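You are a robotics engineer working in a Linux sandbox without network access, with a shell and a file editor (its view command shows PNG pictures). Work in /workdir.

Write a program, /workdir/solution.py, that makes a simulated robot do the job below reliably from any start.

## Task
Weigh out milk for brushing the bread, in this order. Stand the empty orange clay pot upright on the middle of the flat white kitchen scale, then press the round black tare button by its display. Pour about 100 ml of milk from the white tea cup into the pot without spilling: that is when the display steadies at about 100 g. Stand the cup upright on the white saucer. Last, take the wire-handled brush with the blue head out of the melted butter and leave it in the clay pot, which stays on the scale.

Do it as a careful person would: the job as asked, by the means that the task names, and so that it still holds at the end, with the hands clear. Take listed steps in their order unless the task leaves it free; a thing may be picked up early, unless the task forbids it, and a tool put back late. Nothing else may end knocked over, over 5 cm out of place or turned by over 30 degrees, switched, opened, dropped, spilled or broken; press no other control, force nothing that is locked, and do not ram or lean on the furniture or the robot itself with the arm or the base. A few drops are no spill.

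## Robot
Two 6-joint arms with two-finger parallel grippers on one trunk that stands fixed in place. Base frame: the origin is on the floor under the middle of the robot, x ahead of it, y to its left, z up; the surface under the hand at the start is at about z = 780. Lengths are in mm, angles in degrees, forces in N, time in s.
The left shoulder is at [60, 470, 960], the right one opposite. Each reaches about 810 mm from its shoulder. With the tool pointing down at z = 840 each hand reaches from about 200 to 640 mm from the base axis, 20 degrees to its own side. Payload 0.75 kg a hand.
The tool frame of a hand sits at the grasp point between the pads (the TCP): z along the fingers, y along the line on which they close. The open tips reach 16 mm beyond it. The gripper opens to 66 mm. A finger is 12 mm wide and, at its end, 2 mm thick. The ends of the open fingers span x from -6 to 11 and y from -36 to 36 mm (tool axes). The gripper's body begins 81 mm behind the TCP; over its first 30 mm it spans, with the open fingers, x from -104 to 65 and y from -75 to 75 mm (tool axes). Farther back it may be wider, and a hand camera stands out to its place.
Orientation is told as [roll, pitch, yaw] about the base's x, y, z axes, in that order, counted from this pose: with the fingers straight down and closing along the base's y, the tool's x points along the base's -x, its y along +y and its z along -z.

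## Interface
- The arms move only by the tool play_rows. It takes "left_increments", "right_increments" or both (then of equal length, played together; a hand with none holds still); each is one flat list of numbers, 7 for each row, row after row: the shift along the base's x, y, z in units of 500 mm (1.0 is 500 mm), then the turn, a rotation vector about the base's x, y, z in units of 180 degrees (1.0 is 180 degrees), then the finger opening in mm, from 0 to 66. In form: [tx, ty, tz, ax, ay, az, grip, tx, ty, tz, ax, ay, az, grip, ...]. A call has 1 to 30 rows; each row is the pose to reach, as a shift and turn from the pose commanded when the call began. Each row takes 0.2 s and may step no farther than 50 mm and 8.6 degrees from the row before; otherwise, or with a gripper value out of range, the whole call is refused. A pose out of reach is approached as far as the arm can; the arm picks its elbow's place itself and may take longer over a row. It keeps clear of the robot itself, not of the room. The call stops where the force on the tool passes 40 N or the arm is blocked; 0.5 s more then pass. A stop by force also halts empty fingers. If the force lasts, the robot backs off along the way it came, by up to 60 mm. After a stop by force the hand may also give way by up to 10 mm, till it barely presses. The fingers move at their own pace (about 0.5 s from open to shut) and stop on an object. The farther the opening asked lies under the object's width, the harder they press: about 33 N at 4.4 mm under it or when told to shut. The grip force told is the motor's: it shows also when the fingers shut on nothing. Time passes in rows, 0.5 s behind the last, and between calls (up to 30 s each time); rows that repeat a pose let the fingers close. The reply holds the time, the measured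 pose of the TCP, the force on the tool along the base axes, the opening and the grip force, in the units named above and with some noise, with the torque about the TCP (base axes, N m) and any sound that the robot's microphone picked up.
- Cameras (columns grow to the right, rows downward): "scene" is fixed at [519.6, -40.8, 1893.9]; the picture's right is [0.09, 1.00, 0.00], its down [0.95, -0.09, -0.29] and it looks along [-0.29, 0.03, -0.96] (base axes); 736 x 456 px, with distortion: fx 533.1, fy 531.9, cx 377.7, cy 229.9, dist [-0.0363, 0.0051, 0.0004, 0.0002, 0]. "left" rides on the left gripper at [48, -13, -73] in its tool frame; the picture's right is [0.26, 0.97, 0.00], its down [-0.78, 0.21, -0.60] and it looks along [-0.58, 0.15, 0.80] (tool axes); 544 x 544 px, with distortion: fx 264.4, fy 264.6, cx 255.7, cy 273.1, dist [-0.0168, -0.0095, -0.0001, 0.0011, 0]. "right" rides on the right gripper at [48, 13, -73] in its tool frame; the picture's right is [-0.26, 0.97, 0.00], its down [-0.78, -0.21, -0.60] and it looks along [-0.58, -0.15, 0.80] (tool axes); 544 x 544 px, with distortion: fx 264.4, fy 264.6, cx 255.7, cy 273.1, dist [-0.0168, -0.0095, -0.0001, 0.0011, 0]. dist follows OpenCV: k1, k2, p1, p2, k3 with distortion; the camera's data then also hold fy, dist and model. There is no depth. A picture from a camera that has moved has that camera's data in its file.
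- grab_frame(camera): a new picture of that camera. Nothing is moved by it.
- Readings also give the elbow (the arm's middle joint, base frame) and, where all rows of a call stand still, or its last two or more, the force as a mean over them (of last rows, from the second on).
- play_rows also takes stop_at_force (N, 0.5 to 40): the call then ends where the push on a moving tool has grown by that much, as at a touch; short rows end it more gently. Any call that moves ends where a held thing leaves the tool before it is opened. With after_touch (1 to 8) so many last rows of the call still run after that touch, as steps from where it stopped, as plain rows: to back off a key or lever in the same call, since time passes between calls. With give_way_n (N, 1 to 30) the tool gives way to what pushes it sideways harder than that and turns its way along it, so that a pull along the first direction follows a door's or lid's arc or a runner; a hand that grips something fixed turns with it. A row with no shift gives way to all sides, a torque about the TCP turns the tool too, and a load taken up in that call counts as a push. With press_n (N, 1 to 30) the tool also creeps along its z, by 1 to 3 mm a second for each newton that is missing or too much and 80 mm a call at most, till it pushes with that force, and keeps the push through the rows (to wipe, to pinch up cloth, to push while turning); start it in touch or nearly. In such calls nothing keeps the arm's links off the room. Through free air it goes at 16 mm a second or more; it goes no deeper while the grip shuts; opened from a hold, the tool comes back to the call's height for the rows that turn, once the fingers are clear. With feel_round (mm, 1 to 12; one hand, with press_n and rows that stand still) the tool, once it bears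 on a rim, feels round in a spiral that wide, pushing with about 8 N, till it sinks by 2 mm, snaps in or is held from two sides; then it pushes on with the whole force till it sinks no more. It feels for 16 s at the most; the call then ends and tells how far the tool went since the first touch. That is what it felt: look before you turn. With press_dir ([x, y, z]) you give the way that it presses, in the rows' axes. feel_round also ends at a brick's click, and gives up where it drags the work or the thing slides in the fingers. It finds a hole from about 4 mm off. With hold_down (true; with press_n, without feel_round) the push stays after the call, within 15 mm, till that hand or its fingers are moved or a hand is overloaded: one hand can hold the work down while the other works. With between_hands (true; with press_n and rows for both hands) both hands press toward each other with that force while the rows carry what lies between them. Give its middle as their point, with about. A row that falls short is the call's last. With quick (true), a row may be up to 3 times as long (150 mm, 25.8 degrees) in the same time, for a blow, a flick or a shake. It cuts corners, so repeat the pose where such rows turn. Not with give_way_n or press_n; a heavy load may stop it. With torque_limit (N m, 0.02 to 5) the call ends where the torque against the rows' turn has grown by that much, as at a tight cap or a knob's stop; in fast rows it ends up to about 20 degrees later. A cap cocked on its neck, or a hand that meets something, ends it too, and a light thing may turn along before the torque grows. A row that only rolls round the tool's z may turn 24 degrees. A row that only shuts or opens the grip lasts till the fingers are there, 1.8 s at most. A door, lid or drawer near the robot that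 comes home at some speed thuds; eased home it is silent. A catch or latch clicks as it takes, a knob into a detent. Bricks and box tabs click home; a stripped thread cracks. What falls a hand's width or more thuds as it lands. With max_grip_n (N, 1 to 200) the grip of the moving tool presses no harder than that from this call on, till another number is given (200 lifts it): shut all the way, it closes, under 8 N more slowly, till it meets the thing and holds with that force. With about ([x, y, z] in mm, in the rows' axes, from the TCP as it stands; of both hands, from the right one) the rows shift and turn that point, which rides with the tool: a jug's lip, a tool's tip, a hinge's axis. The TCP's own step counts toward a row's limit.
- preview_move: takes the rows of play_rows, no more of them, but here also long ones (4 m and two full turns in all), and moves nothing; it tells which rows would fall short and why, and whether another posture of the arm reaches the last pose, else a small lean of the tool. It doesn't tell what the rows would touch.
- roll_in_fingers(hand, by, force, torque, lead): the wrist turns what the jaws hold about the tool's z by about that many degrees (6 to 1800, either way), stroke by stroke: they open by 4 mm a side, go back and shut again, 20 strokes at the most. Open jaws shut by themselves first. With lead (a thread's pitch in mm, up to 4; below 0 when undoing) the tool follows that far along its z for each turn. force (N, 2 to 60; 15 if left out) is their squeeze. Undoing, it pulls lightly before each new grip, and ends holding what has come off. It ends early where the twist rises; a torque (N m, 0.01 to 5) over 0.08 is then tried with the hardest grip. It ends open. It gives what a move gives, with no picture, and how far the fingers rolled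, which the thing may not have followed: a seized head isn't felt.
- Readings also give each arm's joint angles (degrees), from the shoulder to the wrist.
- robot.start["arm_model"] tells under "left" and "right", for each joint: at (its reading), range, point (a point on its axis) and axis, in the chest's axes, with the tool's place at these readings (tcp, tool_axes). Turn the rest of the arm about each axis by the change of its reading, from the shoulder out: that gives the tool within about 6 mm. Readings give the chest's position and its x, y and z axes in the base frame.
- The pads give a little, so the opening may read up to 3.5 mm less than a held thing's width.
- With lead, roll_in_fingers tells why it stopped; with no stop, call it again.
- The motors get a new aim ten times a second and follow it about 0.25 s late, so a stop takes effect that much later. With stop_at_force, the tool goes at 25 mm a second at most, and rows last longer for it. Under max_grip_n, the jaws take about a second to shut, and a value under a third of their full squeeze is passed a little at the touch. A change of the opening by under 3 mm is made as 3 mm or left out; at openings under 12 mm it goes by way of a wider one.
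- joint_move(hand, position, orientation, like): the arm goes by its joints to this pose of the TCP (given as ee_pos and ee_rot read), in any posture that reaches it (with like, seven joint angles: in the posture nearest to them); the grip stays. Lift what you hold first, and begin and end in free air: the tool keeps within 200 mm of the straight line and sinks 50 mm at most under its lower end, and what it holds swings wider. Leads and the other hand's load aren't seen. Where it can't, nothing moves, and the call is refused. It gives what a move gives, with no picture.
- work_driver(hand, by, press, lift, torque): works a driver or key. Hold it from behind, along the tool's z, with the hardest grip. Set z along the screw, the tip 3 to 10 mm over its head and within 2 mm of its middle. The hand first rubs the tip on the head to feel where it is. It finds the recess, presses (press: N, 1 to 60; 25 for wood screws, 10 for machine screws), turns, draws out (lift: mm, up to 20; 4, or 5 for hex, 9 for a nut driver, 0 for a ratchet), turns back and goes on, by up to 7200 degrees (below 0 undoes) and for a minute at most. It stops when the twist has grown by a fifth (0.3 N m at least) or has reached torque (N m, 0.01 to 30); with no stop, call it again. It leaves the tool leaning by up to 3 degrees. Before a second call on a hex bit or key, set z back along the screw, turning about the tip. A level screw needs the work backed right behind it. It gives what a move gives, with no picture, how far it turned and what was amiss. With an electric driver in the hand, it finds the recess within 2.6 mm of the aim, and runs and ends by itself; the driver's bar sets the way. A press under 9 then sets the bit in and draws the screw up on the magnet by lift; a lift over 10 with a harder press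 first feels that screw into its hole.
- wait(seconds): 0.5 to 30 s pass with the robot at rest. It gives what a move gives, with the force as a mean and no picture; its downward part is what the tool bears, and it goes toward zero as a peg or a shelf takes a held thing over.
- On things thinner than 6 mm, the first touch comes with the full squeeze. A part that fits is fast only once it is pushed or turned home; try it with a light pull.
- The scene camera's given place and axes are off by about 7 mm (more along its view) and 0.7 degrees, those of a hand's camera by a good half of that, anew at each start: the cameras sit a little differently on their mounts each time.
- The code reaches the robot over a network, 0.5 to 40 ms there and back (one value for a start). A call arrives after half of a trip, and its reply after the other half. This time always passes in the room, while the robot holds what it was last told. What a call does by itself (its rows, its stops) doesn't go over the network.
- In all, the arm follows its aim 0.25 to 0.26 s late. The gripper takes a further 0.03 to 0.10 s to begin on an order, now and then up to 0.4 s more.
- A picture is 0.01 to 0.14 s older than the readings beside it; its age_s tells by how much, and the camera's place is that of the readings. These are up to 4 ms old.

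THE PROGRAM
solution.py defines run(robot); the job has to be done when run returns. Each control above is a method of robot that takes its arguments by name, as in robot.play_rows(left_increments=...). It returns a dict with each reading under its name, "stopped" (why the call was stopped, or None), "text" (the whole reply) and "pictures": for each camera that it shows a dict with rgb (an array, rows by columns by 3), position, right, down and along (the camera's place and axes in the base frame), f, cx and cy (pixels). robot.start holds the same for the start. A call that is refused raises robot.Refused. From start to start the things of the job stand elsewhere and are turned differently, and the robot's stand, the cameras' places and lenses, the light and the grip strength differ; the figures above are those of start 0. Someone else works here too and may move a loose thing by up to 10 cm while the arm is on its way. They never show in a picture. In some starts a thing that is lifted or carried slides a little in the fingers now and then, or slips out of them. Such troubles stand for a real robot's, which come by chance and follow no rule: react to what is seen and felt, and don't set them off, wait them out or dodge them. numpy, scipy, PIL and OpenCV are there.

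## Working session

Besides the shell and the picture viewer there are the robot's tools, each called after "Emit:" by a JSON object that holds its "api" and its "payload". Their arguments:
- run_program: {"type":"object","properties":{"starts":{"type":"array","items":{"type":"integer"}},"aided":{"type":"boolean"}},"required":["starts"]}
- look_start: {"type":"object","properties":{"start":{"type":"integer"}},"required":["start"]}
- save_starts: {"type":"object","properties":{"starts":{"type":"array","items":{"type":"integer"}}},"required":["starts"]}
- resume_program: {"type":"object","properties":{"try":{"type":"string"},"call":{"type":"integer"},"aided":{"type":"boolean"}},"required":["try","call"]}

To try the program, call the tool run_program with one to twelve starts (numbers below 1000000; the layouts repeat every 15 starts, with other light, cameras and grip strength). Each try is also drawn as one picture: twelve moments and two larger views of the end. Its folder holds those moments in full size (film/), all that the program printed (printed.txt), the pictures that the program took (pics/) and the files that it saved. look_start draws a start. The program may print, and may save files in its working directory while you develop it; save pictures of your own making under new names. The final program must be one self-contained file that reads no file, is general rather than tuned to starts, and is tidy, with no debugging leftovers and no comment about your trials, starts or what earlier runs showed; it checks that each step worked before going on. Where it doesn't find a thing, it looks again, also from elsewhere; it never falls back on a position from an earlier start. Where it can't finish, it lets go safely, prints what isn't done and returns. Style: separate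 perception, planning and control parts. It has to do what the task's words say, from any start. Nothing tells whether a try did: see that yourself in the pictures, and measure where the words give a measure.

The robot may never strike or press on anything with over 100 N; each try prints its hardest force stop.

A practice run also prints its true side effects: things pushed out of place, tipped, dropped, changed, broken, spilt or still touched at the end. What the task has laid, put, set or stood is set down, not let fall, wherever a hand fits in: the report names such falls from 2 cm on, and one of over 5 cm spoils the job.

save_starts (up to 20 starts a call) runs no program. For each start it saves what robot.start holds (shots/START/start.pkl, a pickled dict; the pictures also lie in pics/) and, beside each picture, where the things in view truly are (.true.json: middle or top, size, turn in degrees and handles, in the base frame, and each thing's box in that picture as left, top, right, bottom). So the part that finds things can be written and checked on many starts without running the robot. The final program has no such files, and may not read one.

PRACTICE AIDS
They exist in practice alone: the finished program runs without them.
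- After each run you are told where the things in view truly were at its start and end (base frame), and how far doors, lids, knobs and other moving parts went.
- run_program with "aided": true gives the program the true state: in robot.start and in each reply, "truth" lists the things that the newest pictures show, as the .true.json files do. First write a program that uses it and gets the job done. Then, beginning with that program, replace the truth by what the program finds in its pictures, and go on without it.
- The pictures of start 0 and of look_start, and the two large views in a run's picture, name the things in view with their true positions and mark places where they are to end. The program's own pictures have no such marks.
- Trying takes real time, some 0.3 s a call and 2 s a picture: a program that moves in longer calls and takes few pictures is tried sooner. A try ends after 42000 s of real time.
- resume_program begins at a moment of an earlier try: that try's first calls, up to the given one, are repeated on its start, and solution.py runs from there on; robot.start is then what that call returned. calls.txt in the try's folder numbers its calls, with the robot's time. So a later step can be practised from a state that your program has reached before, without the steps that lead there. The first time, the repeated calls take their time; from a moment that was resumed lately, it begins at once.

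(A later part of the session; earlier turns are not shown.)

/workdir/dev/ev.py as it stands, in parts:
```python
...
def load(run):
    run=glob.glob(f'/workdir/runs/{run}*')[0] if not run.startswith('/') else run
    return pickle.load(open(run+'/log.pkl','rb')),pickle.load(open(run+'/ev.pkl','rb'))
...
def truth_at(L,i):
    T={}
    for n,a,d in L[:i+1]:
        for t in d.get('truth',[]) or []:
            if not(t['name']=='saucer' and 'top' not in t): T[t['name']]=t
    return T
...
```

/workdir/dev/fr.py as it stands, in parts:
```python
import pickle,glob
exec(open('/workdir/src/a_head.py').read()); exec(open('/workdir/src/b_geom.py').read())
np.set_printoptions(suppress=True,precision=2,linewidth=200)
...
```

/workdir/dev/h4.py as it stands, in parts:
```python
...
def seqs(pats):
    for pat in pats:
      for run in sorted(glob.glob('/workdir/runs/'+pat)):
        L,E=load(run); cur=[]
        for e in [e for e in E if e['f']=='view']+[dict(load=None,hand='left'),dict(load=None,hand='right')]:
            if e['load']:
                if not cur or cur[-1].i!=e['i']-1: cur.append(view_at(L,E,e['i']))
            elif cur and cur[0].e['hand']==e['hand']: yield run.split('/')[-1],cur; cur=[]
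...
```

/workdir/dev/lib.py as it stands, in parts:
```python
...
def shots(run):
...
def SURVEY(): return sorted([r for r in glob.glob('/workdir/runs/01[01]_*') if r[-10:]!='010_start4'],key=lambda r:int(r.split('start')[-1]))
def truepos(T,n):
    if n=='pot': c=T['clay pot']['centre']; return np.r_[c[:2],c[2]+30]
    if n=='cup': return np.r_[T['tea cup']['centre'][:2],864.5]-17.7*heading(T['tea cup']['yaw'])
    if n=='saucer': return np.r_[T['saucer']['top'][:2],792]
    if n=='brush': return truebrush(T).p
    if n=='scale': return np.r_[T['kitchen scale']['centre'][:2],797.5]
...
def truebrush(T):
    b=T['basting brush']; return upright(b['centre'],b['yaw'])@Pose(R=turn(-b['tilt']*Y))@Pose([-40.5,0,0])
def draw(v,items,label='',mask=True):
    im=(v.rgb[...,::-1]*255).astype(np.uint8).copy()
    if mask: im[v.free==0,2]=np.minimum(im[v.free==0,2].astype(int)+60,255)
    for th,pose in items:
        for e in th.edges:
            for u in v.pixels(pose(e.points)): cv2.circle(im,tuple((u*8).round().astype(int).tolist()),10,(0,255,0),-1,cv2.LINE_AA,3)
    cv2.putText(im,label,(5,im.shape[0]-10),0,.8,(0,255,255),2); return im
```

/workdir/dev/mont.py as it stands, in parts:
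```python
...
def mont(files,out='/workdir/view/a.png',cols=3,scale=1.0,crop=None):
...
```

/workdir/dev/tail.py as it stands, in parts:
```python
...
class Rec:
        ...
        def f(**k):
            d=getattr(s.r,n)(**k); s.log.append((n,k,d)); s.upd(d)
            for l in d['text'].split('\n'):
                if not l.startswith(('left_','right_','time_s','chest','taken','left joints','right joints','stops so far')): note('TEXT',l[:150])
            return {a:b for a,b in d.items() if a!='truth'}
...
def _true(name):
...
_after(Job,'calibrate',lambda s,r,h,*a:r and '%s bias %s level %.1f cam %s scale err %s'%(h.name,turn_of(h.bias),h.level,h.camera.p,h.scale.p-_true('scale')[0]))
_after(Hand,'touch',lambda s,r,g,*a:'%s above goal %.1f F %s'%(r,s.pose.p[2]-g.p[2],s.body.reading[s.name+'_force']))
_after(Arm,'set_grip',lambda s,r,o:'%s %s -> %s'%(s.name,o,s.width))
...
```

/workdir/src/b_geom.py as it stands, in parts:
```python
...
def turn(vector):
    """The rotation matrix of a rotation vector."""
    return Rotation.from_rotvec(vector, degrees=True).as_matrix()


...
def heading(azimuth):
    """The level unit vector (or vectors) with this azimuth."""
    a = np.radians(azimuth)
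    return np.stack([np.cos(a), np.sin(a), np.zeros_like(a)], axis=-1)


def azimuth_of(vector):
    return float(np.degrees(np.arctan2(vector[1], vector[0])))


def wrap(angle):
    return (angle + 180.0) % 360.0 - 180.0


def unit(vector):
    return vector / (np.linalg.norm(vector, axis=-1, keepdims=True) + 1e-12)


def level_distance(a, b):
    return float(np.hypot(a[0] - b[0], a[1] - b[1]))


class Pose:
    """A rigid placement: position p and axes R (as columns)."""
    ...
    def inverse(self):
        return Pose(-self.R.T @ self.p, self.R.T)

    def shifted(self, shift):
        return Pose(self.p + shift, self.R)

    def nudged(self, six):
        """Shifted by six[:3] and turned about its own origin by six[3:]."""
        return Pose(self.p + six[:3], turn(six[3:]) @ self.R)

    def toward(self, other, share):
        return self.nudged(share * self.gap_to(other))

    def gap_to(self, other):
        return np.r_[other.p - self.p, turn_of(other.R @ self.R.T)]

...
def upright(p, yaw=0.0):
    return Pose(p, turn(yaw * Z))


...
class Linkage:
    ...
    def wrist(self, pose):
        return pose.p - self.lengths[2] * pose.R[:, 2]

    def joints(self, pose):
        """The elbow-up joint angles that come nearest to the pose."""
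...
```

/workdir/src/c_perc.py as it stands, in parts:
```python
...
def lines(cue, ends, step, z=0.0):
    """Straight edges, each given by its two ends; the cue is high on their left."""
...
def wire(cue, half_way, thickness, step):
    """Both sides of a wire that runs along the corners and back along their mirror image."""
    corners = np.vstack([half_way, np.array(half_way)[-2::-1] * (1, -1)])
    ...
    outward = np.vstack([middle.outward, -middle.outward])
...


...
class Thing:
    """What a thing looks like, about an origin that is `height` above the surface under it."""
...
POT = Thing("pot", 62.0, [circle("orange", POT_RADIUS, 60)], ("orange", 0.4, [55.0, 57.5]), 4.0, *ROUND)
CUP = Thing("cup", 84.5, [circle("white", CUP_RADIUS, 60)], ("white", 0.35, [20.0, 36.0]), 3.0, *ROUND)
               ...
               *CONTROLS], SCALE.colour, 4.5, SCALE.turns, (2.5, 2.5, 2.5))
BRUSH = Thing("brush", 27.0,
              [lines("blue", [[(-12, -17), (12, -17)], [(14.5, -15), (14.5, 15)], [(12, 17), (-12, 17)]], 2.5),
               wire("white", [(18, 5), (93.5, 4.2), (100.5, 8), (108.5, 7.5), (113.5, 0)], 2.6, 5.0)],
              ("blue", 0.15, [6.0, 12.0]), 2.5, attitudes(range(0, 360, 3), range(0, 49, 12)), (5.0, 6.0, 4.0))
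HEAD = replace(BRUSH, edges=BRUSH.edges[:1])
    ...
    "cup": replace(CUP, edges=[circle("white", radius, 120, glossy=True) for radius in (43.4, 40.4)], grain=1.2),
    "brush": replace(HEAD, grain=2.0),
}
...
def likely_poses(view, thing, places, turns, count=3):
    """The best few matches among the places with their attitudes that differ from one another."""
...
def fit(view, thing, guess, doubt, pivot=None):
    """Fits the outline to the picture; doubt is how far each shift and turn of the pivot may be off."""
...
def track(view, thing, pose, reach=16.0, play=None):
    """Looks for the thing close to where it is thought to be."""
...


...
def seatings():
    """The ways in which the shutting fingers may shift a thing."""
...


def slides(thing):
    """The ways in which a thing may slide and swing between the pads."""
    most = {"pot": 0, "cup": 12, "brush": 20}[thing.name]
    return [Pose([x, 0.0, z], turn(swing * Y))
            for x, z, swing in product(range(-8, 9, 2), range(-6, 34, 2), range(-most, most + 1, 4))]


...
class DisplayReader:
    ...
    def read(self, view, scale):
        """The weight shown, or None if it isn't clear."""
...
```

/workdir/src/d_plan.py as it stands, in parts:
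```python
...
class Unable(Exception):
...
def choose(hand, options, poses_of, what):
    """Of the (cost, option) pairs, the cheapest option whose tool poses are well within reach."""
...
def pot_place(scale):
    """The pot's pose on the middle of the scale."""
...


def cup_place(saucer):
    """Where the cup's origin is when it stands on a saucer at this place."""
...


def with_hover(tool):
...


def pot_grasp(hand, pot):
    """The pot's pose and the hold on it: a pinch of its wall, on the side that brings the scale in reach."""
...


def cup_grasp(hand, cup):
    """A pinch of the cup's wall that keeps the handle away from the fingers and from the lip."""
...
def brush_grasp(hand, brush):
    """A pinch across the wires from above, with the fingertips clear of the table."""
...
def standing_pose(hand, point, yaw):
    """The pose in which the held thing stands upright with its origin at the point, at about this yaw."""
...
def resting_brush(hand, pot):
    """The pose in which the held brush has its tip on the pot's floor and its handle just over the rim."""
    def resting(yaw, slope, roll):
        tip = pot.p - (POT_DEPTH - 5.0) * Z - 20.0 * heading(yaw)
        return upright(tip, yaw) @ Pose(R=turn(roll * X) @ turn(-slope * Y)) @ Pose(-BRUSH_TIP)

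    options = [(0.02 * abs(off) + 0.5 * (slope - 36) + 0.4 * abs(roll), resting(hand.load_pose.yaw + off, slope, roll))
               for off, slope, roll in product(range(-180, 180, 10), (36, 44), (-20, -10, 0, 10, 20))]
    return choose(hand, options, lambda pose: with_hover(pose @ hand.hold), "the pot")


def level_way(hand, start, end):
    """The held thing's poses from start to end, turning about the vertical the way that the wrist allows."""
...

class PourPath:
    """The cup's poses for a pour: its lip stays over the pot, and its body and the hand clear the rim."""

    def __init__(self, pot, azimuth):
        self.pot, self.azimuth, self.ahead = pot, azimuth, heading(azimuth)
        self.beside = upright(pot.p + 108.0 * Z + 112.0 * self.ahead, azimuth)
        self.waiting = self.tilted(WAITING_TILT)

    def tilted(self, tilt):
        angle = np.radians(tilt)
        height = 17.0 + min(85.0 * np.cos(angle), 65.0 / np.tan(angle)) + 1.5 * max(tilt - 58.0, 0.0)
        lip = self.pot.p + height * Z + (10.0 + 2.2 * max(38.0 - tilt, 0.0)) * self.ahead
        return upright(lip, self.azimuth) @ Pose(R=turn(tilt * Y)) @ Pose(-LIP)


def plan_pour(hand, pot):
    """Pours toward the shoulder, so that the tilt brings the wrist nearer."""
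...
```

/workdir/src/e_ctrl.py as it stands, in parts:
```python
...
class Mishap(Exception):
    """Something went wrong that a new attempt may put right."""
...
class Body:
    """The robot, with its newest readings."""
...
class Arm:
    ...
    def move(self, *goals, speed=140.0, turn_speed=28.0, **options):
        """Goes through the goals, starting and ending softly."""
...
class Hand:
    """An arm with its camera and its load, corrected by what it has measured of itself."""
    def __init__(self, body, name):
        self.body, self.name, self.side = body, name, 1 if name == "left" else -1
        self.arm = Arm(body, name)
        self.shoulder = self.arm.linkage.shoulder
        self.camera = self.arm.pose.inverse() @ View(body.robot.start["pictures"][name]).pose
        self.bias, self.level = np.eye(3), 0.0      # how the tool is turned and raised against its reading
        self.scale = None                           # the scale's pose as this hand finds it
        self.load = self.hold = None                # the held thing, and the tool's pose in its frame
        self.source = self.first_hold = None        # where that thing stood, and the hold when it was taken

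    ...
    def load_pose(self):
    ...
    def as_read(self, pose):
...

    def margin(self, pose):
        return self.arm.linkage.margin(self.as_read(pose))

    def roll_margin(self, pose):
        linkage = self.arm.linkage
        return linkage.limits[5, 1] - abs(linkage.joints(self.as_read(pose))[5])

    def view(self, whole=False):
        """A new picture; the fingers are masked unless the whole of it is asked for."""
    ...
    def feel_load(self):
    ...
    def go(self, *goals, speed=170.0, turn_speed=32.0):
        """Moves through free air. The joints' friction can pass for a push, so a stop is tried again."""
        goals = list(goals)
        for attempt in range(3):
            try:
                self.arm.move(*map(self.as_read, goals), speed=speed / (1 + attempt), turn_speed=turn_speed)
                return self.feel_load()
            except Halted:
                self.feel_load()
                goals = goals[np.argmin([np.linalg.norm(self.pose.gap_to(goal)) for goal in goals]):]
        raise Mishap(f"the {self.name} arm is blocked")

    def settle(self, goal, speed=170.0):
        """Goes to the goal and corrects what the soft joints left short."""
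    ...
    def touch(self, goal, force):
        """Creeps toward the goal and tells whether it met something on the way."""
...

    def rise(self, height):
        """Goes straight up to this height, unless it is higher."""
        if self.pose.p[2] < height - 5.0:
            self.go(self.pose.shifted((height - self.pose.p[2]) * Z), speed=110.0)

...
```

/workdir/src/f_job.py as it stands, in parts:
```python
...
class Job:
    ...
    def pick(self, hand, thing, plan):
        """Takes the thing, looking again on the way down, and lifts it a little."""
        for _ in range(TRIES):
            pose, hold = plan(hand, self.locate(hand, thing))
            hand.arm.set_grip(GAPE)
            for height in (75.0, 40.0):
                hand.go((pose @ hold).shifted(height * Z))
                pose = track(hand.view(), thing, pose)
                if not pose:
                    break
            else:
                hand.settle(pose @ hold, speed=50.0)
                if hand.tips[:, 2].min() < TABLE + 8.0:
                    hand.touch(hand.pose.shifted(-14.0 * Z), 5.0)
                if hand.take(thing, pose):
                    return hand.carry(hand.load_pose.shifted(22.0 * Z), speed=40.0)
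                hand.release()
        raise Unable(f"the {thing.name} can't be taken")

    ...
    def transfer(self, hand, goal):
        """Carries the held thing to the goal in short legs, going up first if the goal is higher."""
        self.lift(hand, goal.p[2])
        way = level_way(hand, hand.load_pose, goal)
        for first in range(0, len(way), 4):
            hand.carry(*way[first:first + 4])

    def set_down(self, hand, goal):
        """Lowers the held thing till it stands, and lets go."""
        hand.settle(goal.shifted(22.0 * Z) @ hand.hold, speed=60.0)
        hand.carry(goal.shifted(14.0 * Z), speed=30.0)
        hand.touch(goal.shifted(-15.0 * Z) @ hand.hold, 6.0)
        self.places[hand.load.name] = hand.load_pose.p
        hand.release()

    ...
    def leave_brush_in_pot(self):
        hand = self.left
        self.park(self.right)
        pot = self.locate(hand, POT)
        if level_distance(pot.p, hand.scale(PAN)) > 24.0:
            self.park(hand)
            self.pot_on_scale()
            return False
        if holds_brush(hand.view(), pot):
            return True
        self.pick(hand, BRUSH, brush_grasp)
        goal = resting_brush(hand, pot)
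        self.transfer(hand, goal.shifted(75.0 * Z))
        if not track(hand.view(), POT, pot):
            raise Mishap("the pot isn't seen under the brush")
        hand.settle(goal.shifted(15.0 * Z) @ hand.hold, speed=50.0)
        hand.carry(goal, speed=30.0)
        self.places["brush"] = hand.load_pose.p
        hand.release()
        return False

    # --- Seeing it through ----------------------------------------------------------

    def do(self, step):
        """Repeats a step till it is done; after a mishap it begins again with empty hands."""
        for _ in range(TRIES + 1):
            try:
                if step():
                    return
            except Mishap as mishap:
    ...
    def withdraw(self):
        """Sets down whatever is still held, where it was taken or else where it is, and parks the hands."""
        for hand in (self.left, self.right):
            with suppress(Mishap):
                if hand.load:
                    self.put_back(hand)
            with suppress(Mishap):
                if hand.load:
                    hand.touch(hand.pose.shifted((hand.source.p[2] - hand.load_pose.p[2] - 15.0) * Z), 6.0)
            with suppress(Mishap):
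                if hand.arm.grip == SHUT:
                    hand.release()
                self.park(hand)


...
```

View /workdir/view/a.png

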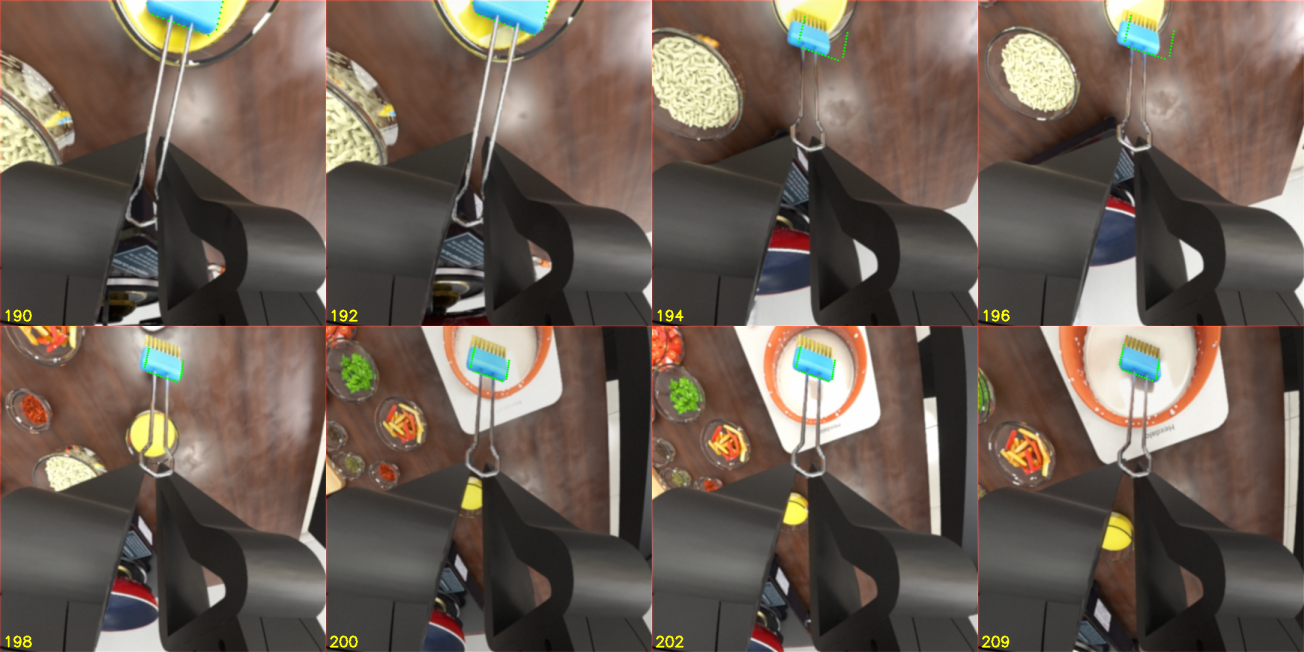

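```bash
cd /workdir/dev; cat > h7.py <<'E'
from h4 import seqs
from ev import *
W=BRUSH.edges[1]
MODELS=dict(head=replace(HEAD,grain=2.0),full=replace(BRUSH,grain=2.0),
  headx2=replace(BRUSH,grain=2.0,edges=[lines("blue", [[(-12, -17), (12, -17)], [(14.5, -15), (14.5, 15)], [(12, 17), (-12, 17)]], 1.5),replace(W,glossy=True)]))
def th(view,thing,tool,pose,moves):
    local=tool.inverse()@pose; poses=[tool@m@local for m in moves]
    likely=likely_poses(view,thing,np.array([p.p for p in poses]),np.array([p.R for p in poses]),4)
    fits=[fit(view,thing,g,(2.0,1.5,3.0,2.0,2.0,1.5),tool) for g in (pose,*likely)]
    sc=np.array([f.match*f.visible for f in fits]); sc[0]*=1.2
    return fits[sc.argmax()].pose,sc.max()
MOV=[Pose([x,0,z],turn(s*Y)) for x,z,s in product(range(-12,13,3),range(-6,37,3),range(-45,13,3))]
ims=[]
for run,vs in seqs(sys.argv[2:]):
    if vs[0].e['load']!='brush': continue
    L,E=load(run)
    for mn in sys.argv[1].split(','):
        M=MODELS[mn]; loc=vs[0].hold.inverse(); out=[]; t=time.time()
        for j,v in enumerate(vs):
            p,s=th(v,M,v.tool,v.tool@loc,MOV if j else seatings()); new=v.tool.inverse()@p
            if j==0 or np.linalg.norm(loc.gap_to(new))>4: loc=new
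            tb=truebrush(truth_at(L,v.i)); q=v.tool@loc; e=q.p-tb.p
            out.append('%.0f,%.0f,%.0f/%.0f°(%.0f)'%(*e,q.lean-tb.lean,100*s))
            if 'start6' in run and v.i>191 and mn!='head': ims.append(draw(v,[(M,q)],mn,False))
        print(run,mn,'%.1fs'%((time.time()-t)/len(vs)),' '.join(out[:9]))
if ims: mont(ims[:16],cols=4,scale=.5)
E
python h7.py head,full,headx2 '017_start[026]'
```

```text
017_start0 head 0.1s 6,3,2/-1°(80) 6,3,2/-1°(80) 4,3,2/-1°(72) 3,3,3/-2°(76) 3,3,3/-1°(76) 2,3,3/-2°(76) 3,3,4/-2°(72)
017_start0 full 0.2s 6,3,1/-1°(85) 5,3,1/-1°(86) 4,3,1/-1°(87) 3,3,2/-2°(76) 2,3,2/-1°(69) 2,3,2/-2°(60) 2,3,3/-2°(67)
017_start0 headx2 0.2s 6,3,1/-1°(89) 6,3,1/-2°(87) 4,3,1/-2°(88) 3,3,2/-2°(88) 2,3,2/-2°(84) 2,3,3/-2°(90) 2,3,3/-2°(86)
017_start2 head 0.1s 5,5,2/0°(80) 5,6,2/1°(80) 4,5,3/1°(80) 3,7,3/-0°(80) 3,8,3/0°(80) 2,8,3/0°(80) 3,7,3/-0°(80)
017_start2 full 0.2s 4,5,0/-0°(91) 4,6,-0/0°(93) 4,6,1/0°(93) 3,7,1/-1°(85) 3,8,1/0°(82) 2,8,1/-0°(67) 2,7,1/-1°(68)
017_start2 headx2 0.2s 4,5,0/-1°(88) 4,6,0/-0°(94) 4,6,1/-0°(92) 3,7,1/-1°(89) 3,8,1/-0°(91) 2,8,2/-0°(87) 2,7,1/-1°(95)
017_start6 head 0.1s 4,1,0/-1°(84) 4,2,-0/-1°(88) 3,3,0/-1°(80) 6,-0,-2/-2°(88) 8,-3,1/-1°(80) 1,-2,-6/-4°(80) 3,-9,4/-2°(80) 2,-8,3/-2°(80) 4,1,1/-1°(80)
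017_start6 full 0.2s 4,1,-1/-2°(92) 3,2,-1/-2°(96) 3,3,-1/-2°(96) 6,0,-2/-3°(87) 7,-2,0/-1°(80) 1,-2,-7/-4°(98) 3,-9,3/-2°(94) 2,-8,3/-3°(99) 4,1,-0/-2°(85)
017_start6 headx2 0.2s 4,1,-0/-2°(91) 3,2,-0/-3°(94) 3,3,-0/-3°(94) 6,0,-2/-3°(90) 7,-3,1/-2°(90) 1,-2,-6/-5°(101) 3,-9,3/-3°(93) 2,-8,3/-3°(95) 4,1,1/-2°(90)
017_start6 head 0.1s 4,2,-2/-1°(72) 3,2,-2/-1°(72) -3,8,-5/-5°(33) 0,7,-5/-3°(76) 3,2,5/-6°(116) 4,2,8/-6°(112) 4,1,8/-6°(116) 5,0,8/-5°(112)
017_start6 full 0.2s 4,2,-2/-1°(91) 3,2,-2/-1°(89) -12,-13,61/-37°(33) 13,23,16/-7°(36) -1,2,-13/-18°(39) 2,-3,-5/-18°(42) 2,-4,1/-19°(51) 3,-4,0/-18°(52)
017_start6 headx2 0.2s 4,2,-2/-1°(81) 3,2,-2/-1°(86) -0,6,-7/-5°(44) 4,3,-0/-2°(83) 4,3,6/-3°(100) 4,3,9/-3°(99) 4,2,9/-3°(100) 5,1,8/-2°(95)
```

```bash
cd /workdir && python - <<'E'
def sub(path, a, b):
    s=open(path).read(); assert s.count(a)==1,(path,a,s.count(a)); open(path,'w').write(s.replace(a,b))
P='src/c_perc.py'
sub(P,'''BRUSH = Thing("brush", 27.0,
              [lines("blue", [[(-12, -17), (12, -17)], [(14.5, -15), (14.5, 15)], [(12, 17), (-12, 17)]], 2.5),
               wire("white", [(18, 5), (93.5, 4.2), (100.5, 8), (108.5, 7.5), (113.5, 0)], 2.6, 5.0)],
''','''HEAD_SIDES = [[(-12, -17), (12, -17)], [(14.5, -15), (14.5, 15)], [(12, 17), (-12, 17)]]
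WIRES = wire("white", [(18, 5), (93.5, 4.2), (100.5, 8), (108.5, 7.5), (113.5, 0)], 2.6, 5.0)
BRUSH = Thing("brush", 27.0, [lines("blue", HEAD_SIDES, 2.5), WIRES],
''')
sub(P,'''"brush": replace(HEAD, grain=2.0),''','''"brush": replace(BRUSH, edges=[lines("blue", HEAD_SIDES, 1.5), replace(WIRES, glossy=True)], grain=2.0),''')
sub(P,'''    most = {"pot": 0, "cup": 12, "brush": 20}[thing.name]
    return [Pose([x, 0.0, z], turn(swing * Y))
            for x, z, swing in product(range(-8, 9, 2), range(-6, 34, 2), range(-most, most + 1, 4))]
''','''    swings = {"pot": [0], "cup": range(-12, 13, 4), "brush": range(-45, 13, 3)}[thing.name]
    return [Pose([x, 0.0, z], turn(swing * Y)) for x, z, swing in product(range(-8, 9, 2), range(-6, 36, 2), swings)]
''')
G='src/b_geom.py'
s=open(G).read(); i=s.index('    def margin(self, pose):')
s=s[:i]+'''    def spare(self, pose):
        """How much farther the arm could stretch."""
        return sum(self.lengths[:2]) - np.linalg.norm(self.wrist(pose) - self.shoulder)

    def margin(self, pose):
        """How far the arm is from a full stretch and from its joints' ends; it should be above 0."""
        q = self.joints(pose)
        ends = np.minimum(q - self.limits[:, 0], self.limits[:, 1] - q).min()
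        return float(min((self.spare(pose) - 25.0) / 2, ends - 8.0, q[4] - 12.0))
'''
open(G,'w').write(s)
D='src/d_plan.py'
s=open(D).read(); i=s.index('    options = [(0.02 * abs(off) + 0.5 * (slope'); j=s.index('class PourPath')
s=s[:i]+'''    def option(yaw, slope, roll):
        pose = resting(yaw, slope, roll)
        wrist_turn = abs(hand.roll(pose @ hand.hold) - hand.roll(hand.pose))
        return 0.05 * wrist_turn + 0.5 * (slope - 36) + 0.4 * abs(roll), pose

    options = [option(*angles) for angles in product(range(0, 360, 10), (36, 44, 52), (-20, -10, 0, 10, 20))]
    return choose(hand, options, lambda pose: with_hover(pose @ hand.hold), "the pot")


def carrying_way(hand, start, end):
    """The held thing's poses from start to end. It turns the way round that the wrist allows,
    and bends toward the shoulder where the arm would have to stretch."""
    def way(swing):
        level = Pose(end.p, turn(-swing * Z) @ end.R)
        count = 2 + int(max(abs(swing) / 12.0, level_distance(start.p, end.p) / 30.0))
        return [start.toward(level, share).nudged(np.r_[0, 0, 0, 0, 0, share * swing])
                for share in np.linspace(0.0, 1.0, count)[1:]]

    def strain(poses):
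        return max(hand.roll_limit - 7.0, *(abs(hand.roll(pose @ hand.hold)) for pose in poses))

    def drawn_in(pose):
        return pose.shifted(max(45.0 - hand.spare(pose @ hand.hold), 0.0) * heading(azimuth_of(hand.shoulder - pose.p)))

    swing = wrap(end.yaw - start.yaw)
    poses = min(way(swing), way(swing - np.copysign(360.0, swing)), key=strain)
    return [*map(drawn_in, poses[:-1]), end]


'''+s[j:]
open(D,'w').write(s)
C='src/e_ctrl.py'
sub(C,'''    def roll_margin(self, pose):
        linkage = self.arm.linkage
        return linkage.limits[5, 1] - abs(linkage.joints(self.as_read(pose))[5])
''','''    def spare(self, pose):
        return self.arm.linkage.spare(self.as_read(pose))

    def roll(self, pose):
        return self.arm.linkage.joints(self.as_read(pose))[5]
''')
sub(C,'''        self.shoulder = self.arm.linkage.shoulder
''','''        self.shoulder, self.roll_limit = self.arm.linkage.shoulder, self.arm.linkage.limits[5, 1]
''')
sub(C,'''        goals = list(goals)
        for attempt in range(3):
            try:
                self.arm.move(*map(self.as_read, goals), speed=speed / (1 + attempt), turn_speed=turn_speed)
                return self.feel_load()
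            except Halted:
                self.feel_load()
                goals = goals[np.argmin([np.linalg.norm(self.pose.gap_to(goal)) for goal in goals]):]
''','''        stops = []
        while len(stops) < 7 and sum(self.distance_to(stop) < 6.0 for stop in stops) < 3:
            try:
                self.arm.move(*map(self.as_read, goals), speed=speed / (2 if stops else 1), turn_speed=turn_speed)
                return self.feel_load()
            except Halted:
                self.feel_load()
                stops.append(self.pose)
                goals = goals[np.argmin([self.distance_to(goal) for goal in goals]):]
''')
sub(C,'''    def margin(self, pose):
        return self.arm.linkage.margin''','''    def distance_to(self, pose):
        """Counts a degree like a millimetre."""
        return np.linalg.norm(self.pose.gap_to(pose))

    def margin(self, pose):
        return self.arm.linkage.margin''')
sub(C,'''    def rise(self, height):''','''    def land(self, goal):
        """Sinks toward the goal till it bears on something. Friction can pass for a touch, so each is repeated."""
        height = np.inf
        while self.touch(goal, 6.0) and height - self.pose.p[2] > 3.0:
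            height = self.pose.p[2]

    def rise(self, height):''')
J='src/f_job.py'
sub(J,'level_way(','carrying_way(')
sub(J,'''        hand.touch(goal.shifted(-15.0 * Z) @ hand.hold, 6.0)
        self.places''','''        if hand.load is BRUSH:      # too light to be felt
            hand.settle(goal @ hand.hold, speed=30.0)
        else:
            hand.land(goal.shifted(-12.0 * Z) @ hand.hold)
        self.places''')
sub(J,'hand.touch(hand.pose.shifted(-14.0 * Z), 5.0)','hand.land(hand.pose.shifted(-12.0 * Z))')
sub(J,'''hand.touch(hand.pose.shifted((hand.source.p[2] - hand.load_pose.p[2] - 15.0) * Z), 6.0)''','''hand.land(hand.pose.shifted((hand.source.p[2] - hand.load_pose.p[2] - 12.0) * Z))''')
s=open(J).read(); i=s.index('        goal = resting_brush(hand, pot)'); j=s.index('    # --- Seeing it through')
s=s[:i]+'''        self.transfer(hand, resting_brush(hand, pot).shifted(75.0 * Z))
        pot = track(hand.view(), POT, pot)
        if not pot:
            raise Mishap("the pot isn't seen under the brush")
        goal = resting_brush(hand, pot)
        self.transfer(hand, goal.shifted(65.0 * Z))
        self.set_down(hand, goal)
        return False

'''+s[j:]
open(J,'w').write(s)
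T='dev/tail.py'
sub(T,"""'%s above goal %.1f F %s'%(r,s.pose.p[2]-g.p[2],s.body.reading[s.name+'_force'])""","""'%s above goal %.1f F %s truez %s'%(r,s.pose.p[2]-g.p[2],s.body.reading[s.name+'_force'],s.load and _true(s.load.name)[0][2])""")
E
dev/mk.sh dev/tail.py
cat > dev/k5.py <<'E'
# offline planning check over the 15 layouts, with random tool biases and displaced things
from lib import *
import json
for f in('d_plan','e_ctrl'): exec(open(f'/workdir/src/{f}.py').read())
class Fake: pass
rng=np.random.default_rng(int(sys.argv[1])); B=float(sys.argv[2]); MOVE=float(sys.argv[3])
Hand.load_pose=property(lambda self:cur); Hand.pose=property(lambda self:cur@self.hold)
def way(h,a,b):
    w=carrying_way(h,a,b); tot=sum(wrap(y.yaw-x.yaw) for x,y in zip([a]+w,w)); return ' way(m%3.0f t%4.0f)'%(min(h.margin(p@h.hold) for p in w),tot)
def jig(): return MOVE*heading(rng.uniform(0,360))*[1,1,0]
for s in range(15):
    rb=Fake(); rb.start=pickle.load(open(f'../shots/{s}/start.pkl','rb')); body=Body(rb); L=Hand(body,'left'); R=Hand(body,'right'); T={}
    L.bias=turn(rng.normal(0,B,3)); R.bias=turn(rng.normal(0,B,3))
    for f in glob.glob(f'../shots/{s}/pics/*.true.json'):
        d=json.load(open(f)); d=d if isinstance(d,list) else d.get('things',d)
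        for t in d: T.setdefault(t['name'],t)
    for r in [x for x in SURVEY() if x.endswith(f't{s}')]+glob.glob(f'../runs/005_start{s}'): T.update(shots(r)[1]['T'])
    sc=upright(truepos(T,'scale')); L.scale=R.scale=sc; m=lambda h,*p:'%3.0f'%min(map(h.margin,p)); line='%2d %d,%d'%(s,*sc.p[:2])
    def clip(p): return np.r_[max(p[0],250),p[1:]]
    try:
        cur,H=pot_grasp(L,upright(clip(truepos(T,'pot')+jig()))); L.load,L.hold=POT,H
        g=standing_pose(L,pot_place(sc).p,cur.yaw); line+=' pot'+m(L,cur@H)+way(L,cur.shifted(44*Z),g.shifted(26*Z)); pot=g
        cur,H=cup_grasp(R,upright(clip(truepos(T,'cup')+jig()),T['tea cup']['yaw'])); R.load,R.hold=CUP,H; path=plan_pour(R,pot)
        line+=' cup h%4.0f'%((T['tea cup']['yaw']-cur.yaw)%360)+m(R,cur@H)+way(R,cur.shifted(100*Z),path.beside)+' pour'+m(R,*[path.tilted(t)@H for t in range(24,80,4)])
        cur=path.beside; sp=clip(truepos(T,'saucer')+jig()); g=standing_pose(R,cup_place(sp),azimuth_of(sp-cur.p)-90); line+=' sau'+m(R,g@H)+way(R,cur,g.shifted(98*Z+90*unit((cur.p-sp)*[1,1,0])))
        cur,H=brush_grasp(L,truebrush(T)); L.load,L.hold=BRUSH,H; t0=time.time(); g=resting_brush(L,pot); t0=time.time()-t0
        line+=' brush l%2.0f'%(180-(cur@H).lean)+m(L,cur@H)+' y%4.0f l%3.0f'%(g.yaw,g.lean)+m(L,g@H)+way(L,cur.shifted((g.p[2]+75-cur.p[2])*Z),g.shifted(75*Z))
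    except Unable as e: line+=' UNABLE %s'%e
    print(line)
print(t0,L.roll_limit)
E
cd dev; python k5.py 0 2.5 0
```

```text
 0 360,0 pot 24 way(m 30 t   0) cup h 195 13 way(m 24 t 174) pour 13 sau 26 way(m 45 t -69) brush l 0 24 y  60 l 36 25 way(m 16 t  16)
 1 360,0 pot 32 way(m 28 t   0) cup h 185 14 way(m 24 t 187) pour 17 sau 16 way(m 37 t -89) brush l 0 22 y  70 l 36 25 way(m 15 t  26)
 2 360,0 pot 27 way(m 32 t   0) cup h 200 32 way(m 39 t -54) pour 12 sau 29 way(m 44 t -64) brush l 0 26 y  50 l 36 24 way(m 14 t   6)
 3 360,-50 pot 34 way(m 16 t   0) cup h 200 35 way(m 45 t -92) pour 13 sau 27 way(m 45 t -64) brush l 5 19 y  77 l 37 23 way(m 10 t  33)
 4 360,0 pot 33 way(m 29 t   0) cup h 200 39 way(m 34 t 102) pour 13 sau 17 way(m 33 t -91) brush l 0 23 y  60 l 36 24 way(m 13 t  16)
 5 360,0 pot 29 way(m 31 t   0) cup h 200 38 way(m 39 t 104) pour 12 sau 15 way(m 39 t -94) brush l 0 26 y  50 l 36 24 way(m 13 t   6)
 6 360,-50 pot 34 way(m 17 t   0) cup h 200 35 way(m 46 t 107) pour 16 sau 31 way(m 50 t -56) brush l 0 19 y 100 l 36 10 way(m 10 t  56)
 7 360,-50 pot 31 way(m 19 t   0) cup h 200 28 way(m 45 t  84) pour 11 sau 20 way(m 43 t -68) brush l 0 20 y  90 l 36 20 way(m 10 t  46)
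 8 410,0 pot 31 way(m 25 t   0) cup h 200 27 way(m 27 t -78) pour 12 sau 29 way(m 41 t -67) brush l15 19 y  37 l 37 22 way(m 10 t  -7)
 9 410,-50 pot 32 way(m  4 t   0) cup h 200 30 way(m 44 t 101) pour 10 sau 21 way(m 42 t -73) brush l30  8 y  24 l 41 18 way(m 10 t -20)
10 360,0 pot 24 way(m 31 t   0) cup h 200 16 way(m 28 t 175) pour 13 sau 21 way(m 41 t -85) brush l 0 26 y  50 l 36 24 way(m 13 t   6)
11 360,-50 pot 31 way(m 16 t   0) cup h 200 37 way(m 48 t 107) pour 12 sau 27 way(m 45 t -68) brush l 0 19 y 100 l 36 11 way(m 10 t  56)
12 360,-50 pot 33 way(m 13 t   0) cup h 220 13 way(m 25 t-127) pour 12 sau 24 way(m 42 t -70) brush l 5 19 y  34 l 41 22 way(m 10 t -10)
13 360,50 pot 23 way(m 32 t   0) cup h 180 15 way(m 25 t 168) pour 12 sau 20 way(m 39 t -86) brush l 0 29 y  20 l 36 25 way(m 14 t -24)
14 360,50 pot 29 way(m 36 t   0) cup h 200 36 way(m 26 t   8) pour 14 sau 25 way(m 39 t -78) brush l 0 27 y  30 l 36 23 way(m 12 t -14)
0.22692418098449707 175.0
```

```bash
cd /workdir/dev; for s in 1 2 3 4; do python k5.py $s 3.5 100; done | python -c "
import sys,re
for l in sys.stdin:
    n=[int(x) for x in re.findall(r'(?:pot|way\(m|pour|sau) *(-?\d+)',l)]+[int(x) for x in re.findall(r'(-?\d+) way',l)]
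    if 'UNABLE' in l or (n and min(n)<5): print(l.rstrip())"
```

```text
 9 410,-50 pot 23 way(m  3 t   0) cup h 200 42 way(m 43 t 101) pour 13 sau 18 way(m 35 t -78) brush l30  3 y  24 l 41 18 way(m  9 t -20)
 9 410,-50 pot 40 way(m  3 t   0) cup h 200 36 way(m 42 t 101) pour 15 sau 33 way(m 46 t -55) brush l30 12 y  24 l 41 20 way(m 10 t -20)
```

Emit:
{"api": "run_program", "payload": {"starts": [6,8,9,12,13], "aided": true}}

```text
start 6: the program ran to its end; ended at 285 s after 174 calls; force stops 0; side effects: none; picture: runs/018_start6/film.png
truly, at the start (base frame, mm): clay pot middle [307.0, 181.0, 812.0], turned 65.0 degrees; kitchen scale pan top [360.0, -32.0, 798.0], turned 0.0 degrees; kitchen scale tare button middle [415.0, -136.0, 799.0], slid to -0.0 (shut 0.0, open 2.0); tea cup middle [250.0, -236.0, 823.0], turned -13.0 degrees; saucer top [405.0, -383.0, 784.0], turned 1.0 degrees; basting brush middle [509.0, 200.0, 831.0], turned 44.0 degrees; kitchen scale middle [360.0, -50.0, 789.0], turned 0.0 degrees; bell pepper strip middle [504.0, 8.0, 811.0], turned 83.0 degrees; bell pepper strip middle [513.0, -14.0, 805.0], turned -47.0 degrees; melted butter bowl middle [480.0, 170.0, 802.0], turned -90.0 degrees; parsley sprig middle [548.0, -90.0, 794.0], turned -103.0 degrees; parsley sprig middle [555.0, -107.0, 796.0], turned -53.0 degrees; bell pepper strip middle [521.0, -4.0, 800.0], turned 109.0 degrees; bell pepper strip middle [511.0, 13.0, 803.0], turned -111.0 degrees; bell pepper strip middle [518.0, 7.0, 805.0], turned 66.0 degrees; parsley sprig middle [567.0, -99.0, 802.0], turned -27.0 degrees
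truly, at the end (base frame, mm): clay pot middle [360.0, -36.0, 830.0], turned 66.0 degrees; kitchen scale pan top [360.0, -32.0, 798.0], turned 0.0 degrees; kitchen scale tare button middle [415.0, -136.0, 799.0], slid to -0.0 (shut 0.0, open 2.0); tea cup middle [421.0, -384.0, 827.0], turned 15.0 degrees; saucer top [405.0, -383.0, 784.0], turned 1.0 degrees; basting brush middle [366.0, 1.0, 851.0], turned 76.0 degrees; saucer middle [405.0, -383.0, 788.0], turned 1.0 degrees; bread slice middle [626.0, -426.0, 813.0]
truly, parts that move: kitchen scale tare button slides from 0 (shut) to 2 (open) mm: -0 at the start, -0 to -0 on the way, -0 at the end
The display steadied at 102 g.

start 8: the program ran to its end; ended at 283 s after 177 calls; force stops 0; side effects: none; picture: runs/018_start8/film.png
truly, at the start (base frame, mm): clay pot middle [346.0, 249.0, 812.0], turned -59.0 degrees; kitchen scale pan top [410.0, 18.0, 798.0], turned 0.0 degrees; kitchen scale tare button middle [465.0, -86.0, 799.0], slid to -0.0 (shut 0.0, open 2.0); tea cup middle [384.0, -179.0, 823.0], turned 170.0 degrees; saucer top [408.0, -448.0, 784.0], turned -58.0 degrees; basting brush middle [559.0, 250.0, 831.0], turned 44.0 degrees; melted butter bowl middle [530.0, 220.0, 802.0], turned -90.0 degrees; kitchen scale middle [410.0, 0.0, 789.0], turned 0.0 degrees; bell pepper bowl middle [585.0, 54.0, 799.0], turned -90.0 degrees; bell pepper strip middle [597.0, 30.0, 802.0], turned 28.0 degrees; grated cheese bowl middle [682.0, 230.0, 807.0], turned -90.0 degrees; chilli flake bowl middle [673.0, 118.0, 795.0], turned -90.0 degrees; parsley sprig middle [616.0, -24.0, 797.0], turned -170.0 degrees; parsley sprig middle [605.0, -57.0, 796.0], turned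 -53.0 degrees; parsley sprig middle [638.0, -28.0, 799.0], turned 144.0 degrees; parsley bowl middle [621.0, -43.0, 799.0], turned -90.0 degrees
truly, at the end (base frame, mm): clay pot middle [408.0, 10.0, 830.0], turned -61.0 degrees; kitchen scale pan top [410.0, 18.0, 798.0], turned 0.0 degrees; kitchen scale tare button middle [465.0, -86.0, 799.0], slid to -0.0 (shut 0.0, open 2.0); tea cup middle [422.0, -441.0, 827.0], turned 28.0 degrees; saucer top [408.0, -448.0, 784.0], turned -58.0 degrees; basting brush middle [437.0, 32.0, 849.0], turned 25.0 degrees; saucer middle [408.0, -448.0, 788.0], turned -58.0 degrees
truly, parts that move: kitchen scale tare button slides from 0 (shut) to 2 (open) mm: -0 at the start, -0 to -0 on the way, -0 at the end
The display steadied at 103 g.

start 9: the program ran to its end; ended at 73 s after 40 calls; force stops 0; side effects: none; picture: runs/018_start9/film.png
truly, at the start (base frame, mm): clay pot middle [343.0, 259.0, 812.0], turned -110.0 degrees; kitchen scale pan top [410.0, -32.0, 798.0], turned 0.0 degrees; kitchen scale tare button middle [465.0, -136.0, 799.0], slid to -0.0 (shut 0.0, open 2.0); tea cup middle [371.0, -226.0, 823.0], turned -12.0 degrees; saucer top [348.0, -450.0, 784.0], turned -138.0 degrees; basting brush middle [559.0, 200.0, 831.0], turned 44.0 degrees; kitchen scale middle [410.0, -50.0, 789.0], turned 0.0 degrees; melted butter bowl middle [530.0, 170.0, 802.0], turned -90.0 degrees; bell pepper strip middle [554.0, 8.0, 811.0], turned 83.0 degrees; bell pepper strip middle [563.0, -14.0, 805.0], turned -47.0 degrees; bell pepper strip middle [561.0, 13.0, 803.0], turned -111.0 degrees; bell pepper strip middle [568.0, 7.0, 805.0], turned 66.0 degrees; bell pepper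 strip middle [562.0, 25.0, 808.0], turned 56.0 degrees; bell pepper strip middle [571.0, -4.0, 800.0], turned 109.0 degrees; bell pepper strip middle [582.0, 12.0, 809.0], turned -106.0 degrees; parsley sprig middle [605.0, -107.0, 796.0], turned -53.0 degrees
truly, at the end (base frame, mm): clay pot middle [343.0, 259.0, 812.0], turned -111.0 degrees; kitchen scale pan top [410.0, -32.0, 798.0], turned 0.0 degrees; kitchen scale tare button middle [465.0, -136.0, 799.0], slid to -0.0 (shut 0.0, open 2.0); tea cup middle [371.0, -226.0, 823.0], turned -12.0 degrees; saucer top [348.0, -450.0, 784.0], turned -138.0 degrees; basting brush middle [559.0, 200.0, 831.0], turned 44.0 degrees; saucer middle [348.0, -450.0, 788.0], turned -138.0 degrees
truly, parts that move: kitchen scale tare button slides from 0 (shut) to 2 (open) mm: -0 at the start, -0 to -0 on the way, -0 at the end
Stopped: the pot's place is out of reach. Not done: standing the pot on the scale, pressing the tare button, pouring the milk, standing the cup on the saucer, leaving the brush in the pot.

start 12: the program ran to its end; ended at 298 s after 184 calls; force stops 0; side effects: none; picture: runs/018_start12/film.png
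truly, at the start (base frame, mm): clay pot middle [276.0, 223.0, 812.0], turned 47.0 degrees; kitchen scale pan top [360.0, -32.0, 798.0], turned 0.0 degrees; kitchen scale tare button middle [415.0, -136.0, 799.0], slid to -0.0 (shut 0.0, open 2.0); tea cup middle [274.0, -255.0, 823.0], turned -119.0 degrees; saucer top [353.0, -517.0, 784.0], turned -46.0 degrees; basting brush middle [509.0, 200.0, 831.0], turned 44.0 degrees; kitchen scale middle [360.0, -50.0, 789.0], turned 0.0 degrees; parsley sprig middle [548.0, -90.0, 794.0], turned -103.0 degrees; bell pepper strip middle [518.0, 7.0, 805.0], turned 66.0 degrees; parsley sprig middle [555.0, -107.0, 796.0], turned -53.0 degrees; bell pepper strip middle [512.0, 25.0, 808.0], turned 56.0 degrees; parsley sprig middle [567.0, -99.0, 802.0], turned -27.0 degrees; parsley sprig middle [555.0, -87.0, 793.0], turned -105.0 degrees; bell pepper strip middle [532.0, 12.0, 809.0], turned -106.0 degrees; bell pepper strip middle [547.0, -20.0, 802.0], turned 28.0 degrees; parsley sprig middle [566.0, -74.0, 797.0], turned -170.0 degrees
truly, at the end (base frame, mm): clay pot middle [365.0, -36.0, 830.0], turned 53.0 degrees; kitchen scale pan top [360.0, -32.0, 798.0], turned 0.0 degrees; kitchen scale tare button middle [415.0, -136.0, 799.0], slid to -0.0 (shut 0.0, open 2.0); tea cup middle [365.0, -507.0, 827.0], turned 46.0 degrees; saucer top [353.0, -517.0, 784.0], turned -46.0 degrees; basting brush middle [380.0, -1.0, 851.0], turned 67.0 degrees; saucer middle [353.0, -517.0, 788.0], turned -46.0 degrees
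truly, parts that move: kitchen scale tare button slides from 0 (shut) to 2 (open) mm: -0 at the start, -0 to 2 on the way, -0 at the end
The display steadied at 99 g.

start 13: the program ran to its end; ended at 296 s after 187 calls; force stops 0; side effects: none; picture: runs/018_start13/film.png
truly, at the start (base frame, mm): clay pot middle [302.0, 316.0, 812.0], turned -29.0 degrees; kitchen scale pan top [360.0, 68.0, 798.0], turned 0.0 degrees; kitchen scale tare button middle [415.0, -36.0, 799.0], slid to -0.0 (shut 0.0, open 2.0); tea cup middle [338.0, -147.0, 823.0], turned -89.0 degrees; saucer top [294.0, -381.0, 784.0], turned 44.0 degrees; basting brush middle [510.0, 300.0, 831.0], turned 44.0 degrees; kitchen scale middle [360.0, 50.0, 789.0], turned 0.0 degrees; bell pepper strip middle [504.0, 108.0, 811.0], turned 83.0 degrees; bell pepper strip middle [513.0, 86.0, 805.0], turned -47.0 degrees; bell pepper strip middle [511.0, 113.0, 803.0], turned -111.0 degrees; bell pepper strip middle [518.0, 107.0, 805.0], turned 66.0 degrees; bell pepper strip middle [521.0, 96.0, 800.0], turned 109.0 degrees; bell pepper strip middle [512.0, 125.0, 808.0], turned 56.0 degrees; parsley sprig middle [548.0, 10.0, 794.0], turned -103.0 degrees; parsley sprig middle [555.0, -7.0, 796.0], turned -53.0 degrees; bell pepper strip middle [532.0, 112.0, 809.0], turned -106.0 degrees
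truly, at the end (base frame, mm): clay pot middle [360.0, 57.0, 830.0], turned -25.0 degrees; kitchen scale pan top [360.0, 68.0, 798.0], turned 0.0 degrees; kitchen scale tare button middle [415.0, -36.0, 799.0], slid to -0.0 (shut 0.0, open 2.0); tea cup middle [311.0, -382.0, 827.0], turned -7.0 degrees; saucer top [294.0, -381.0, 784.0], turned 44.0 degrees; basting brush middle [384.0, 83.0, 849.0], turned 47.0 degrees; saucer middle [294.0, -381.0, 788.0], turned 44.0 degrees; melted butter bowl middle [480.0, 270.0, 802.0], turned -90.0 degrees
truly, parts that move: kitchen scale tare button slides from 0 (shut) to 2 (open) mm: -0 at the start, -0 to 2 on the way, -0 at the end
The display steadied at 104 g.
```

```bash
cd /workdir/dev; python sm.py '018*'; cut -c1-170 ../runs/018_start9/dev.txt | sed -n '6,30p'; for s in 6 8 12 13; do echo == $s; grep -E 'click| touch ' ../runs/018_start$s/dev.txt | cut -c1-130; done; grep -E 'click| touch ' ../runs/016_start1/dev.txt | cut -c1-130
```

```text
018_start6 reads 0 0@23 0@23 50@60 82@66 102@23 102@22 | None ['#135s:brush'] | slide {'pot': 2, 'cup': 15, 'brush': 2} | touch T15.2 T15.3 T14.7 T25.1 T24.9
018_start8 reads 0 0@24 0@24 38@59 85@69 103@24 103@24 | None ['#135s:brush'] | slide {'pot': 3, 'cup': 4, 'brush': 4} | touch T21.1 T18.1 T16.0 T13.3 T13.3
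018_start9 reads  | None [] | slide {'pot': 1} | touch T11.3 T11.7
018_start12 reads 0 0@24 0@24 50@60 77@66 99@23 99@23 | None ['#21t:pot', '#146s:brush'] | slide {'pot': 2, 'cup': 4, 'brush': 6} | touch T24.6 T24.5 T14.2 T15.1 T15.1
018_start13 reads 0 0@23 0@24 23@59 57@69 85@75 104@25 104@25 | None ['#145s:brush'] | slide {'pot': 1, 'cup': 10, 'brush': 2} | touch T26.1 T23.6 T13.2 T12.5 T12.9
#5 t16 search scale err [8.8 1.2 -0.8] lean 2.1/0  0.4s
#6 t18 set_grip right 44.0 -> 43.9
#8 t21 calibrate right bias [1.0 1.8 2.7] level 4.9 cam [47.0 8.9 -68.7] scale err [3.2 3.7 0.0]
#12 t32 search scale err [3.4 -4.4 -4.2] lean 1.1/0  0.4s
#13 t34 set_grip left 44.0 -> 43.9
#15 t36 calibrate left bias [0.1 1.1 3.3] level 1.0 cam [46.5 -14.4 -75.8] scale err [2.9 -2.2 0.0]
#18 t41 search pot err [0.4 -1.5 -3.7] lean 0.6/0  0.1s
#18 t41 choose the pot margin 28 cost 0.0
#19 t43 set_grip left 44.0 -> 43.9
#21 t46 track pot err [1.9 1.6 -3.5] lean 0.6/0  0.0s
#23 t48 track pot err [1.9 1.1 -2.7] lean 0.6/0  0.1s
#25 t51 set_grip left 0.0 -> 5.0
#26 t51 slide pot true [0.0 0.0 0.0] seen [1.2 4.5 -2.3 4.3 1.2 0.6] w 5.0 err [4.9 1.1 -5.7] lean 0.6/5 z 845
#28 t53 slide pot true [0.2 0.4 -0.1] seen [1.2 4.5 -2.3 4.3 1.2 0.6] w 5.0 err [2.6 3.6 -3.5] lean 4.0/4 z 858
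#30 t55 slide pot true [-0.5 0.4 -0.5] seen [1.2 4.5 -2.3 4.3 1.2 0.6] w 5.0 err [2.0 3.2 -3.8] lean 4.0/4 z 889
#34 t60 slide pot true [-0.6 -0.3 -0.3] seen [1.2 4.5 -2.3 4.3 1.2 0.6] w 5.0 err [1.3 2.1 -3.5] lean 0.4/1 z 858
#35 t63 TEXT stopped in row 10 (left hand): the force on the tool changed by as much as was asked; the commanded pose now lies on the row's line, as far along as t
#35 t63 touch True above goal 11.3 F [0.8, 0.4, -1.8] truez 842.0
#36 t64 TEXT stopped in row 3 (left hand): the force on the tool changed by as much as was asked; the commanded pose now lies on the row's line, as far along as th
#36 t64 touch True above goal 11.7 F [-0.4, 1.5, -0.5] truez 842.0
#37 t66 set_grip left 44.0 -> 43.9
== 6
#41 t73 touch True above goal 15.2 F [-12.9, 19.5, -4.6] truez 868.0
#42 t74 touch True above goal 15.3 F [-0.9, 2.4, -1.9] truez 868.0
#58 t105 TEXT heard: click
#58 t105 touch True above goal 14.7 F [-10.9, -10.1, -1.0] truez None
#124 t204 touch True above goal 25.1 F [-3.7, 0.7, -5.3] truez 879.5
#125 t205 touch True above goal 24.9 F [-1.8, 0.3, -2.5] truez 879.5
== 8
#43 t74 touch True above goal 21.1 F [-2.9, 4.3, -1.3] truez 870.0
#44 t75 touch True above goal 18.1 F [-13.9, 16.4, -4.8] truez 867.0
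#59 t103 TEXT heard: click
#59 t103 touch True above goal 16.0 F [-13.9, -13.1, -1.1] truez None
#124 t200 touch True above goal 13.3 F [1.9, -0.5, -3.3] truez 869.5
#125 t202 touch True above goal 13.3 F [2.3, -0.4, 3.8] truez 869.5
== 12
#48 t82 touch True above goal 24.6 F [1.7, -3.0, -1.4] truez 874.0
#49 t83 touch True above goal 24.5 F [-0.3, 1.4, -0.5] truez 874.0
#65 t113 TEXT heard: click
#65 t113 touch True above goal 14.2 F [0.9, -0.1, 2.4] truez None
#135 t220 touch True above goal 15.1 F [-2.3, 1.3, -4.8] truez 868.5
#136 t221 touch True above goal 15.1 F [-2.5, 0.8, -3.1] truez 868.5
== 13
#45 t77 touch True above goal 26.1 F [-1.2, 1.9, -2.9] truez 879.0
#46 t78 touch True above goal 23.6 F [-2.0, 3.3, -3.3] truez 876.0
#63 t109 TEXT heard: click
#63 t109 touch True above goal 13.2 F [-1.8, -1.3, -1.7] truez None
#134 t214 touch True above goal 12.5 F [-0.8, 0.3, -5.5] truez 868.5
#135 t215 touch True above goal 12.9 F [-2.2, -1.4, -3.4] truez 868.5
#38 t67 touch True above goal 23.5 F [-2.9, 3.0, -3.6]
#53 t95 TEXT heard: click
#53 t95 touch True above goal 15.6 F [-7.9, -7.4, -0.8]
#125 t207 touch True above goal 12.3 F [2.6, 0.0, -7.9]
```

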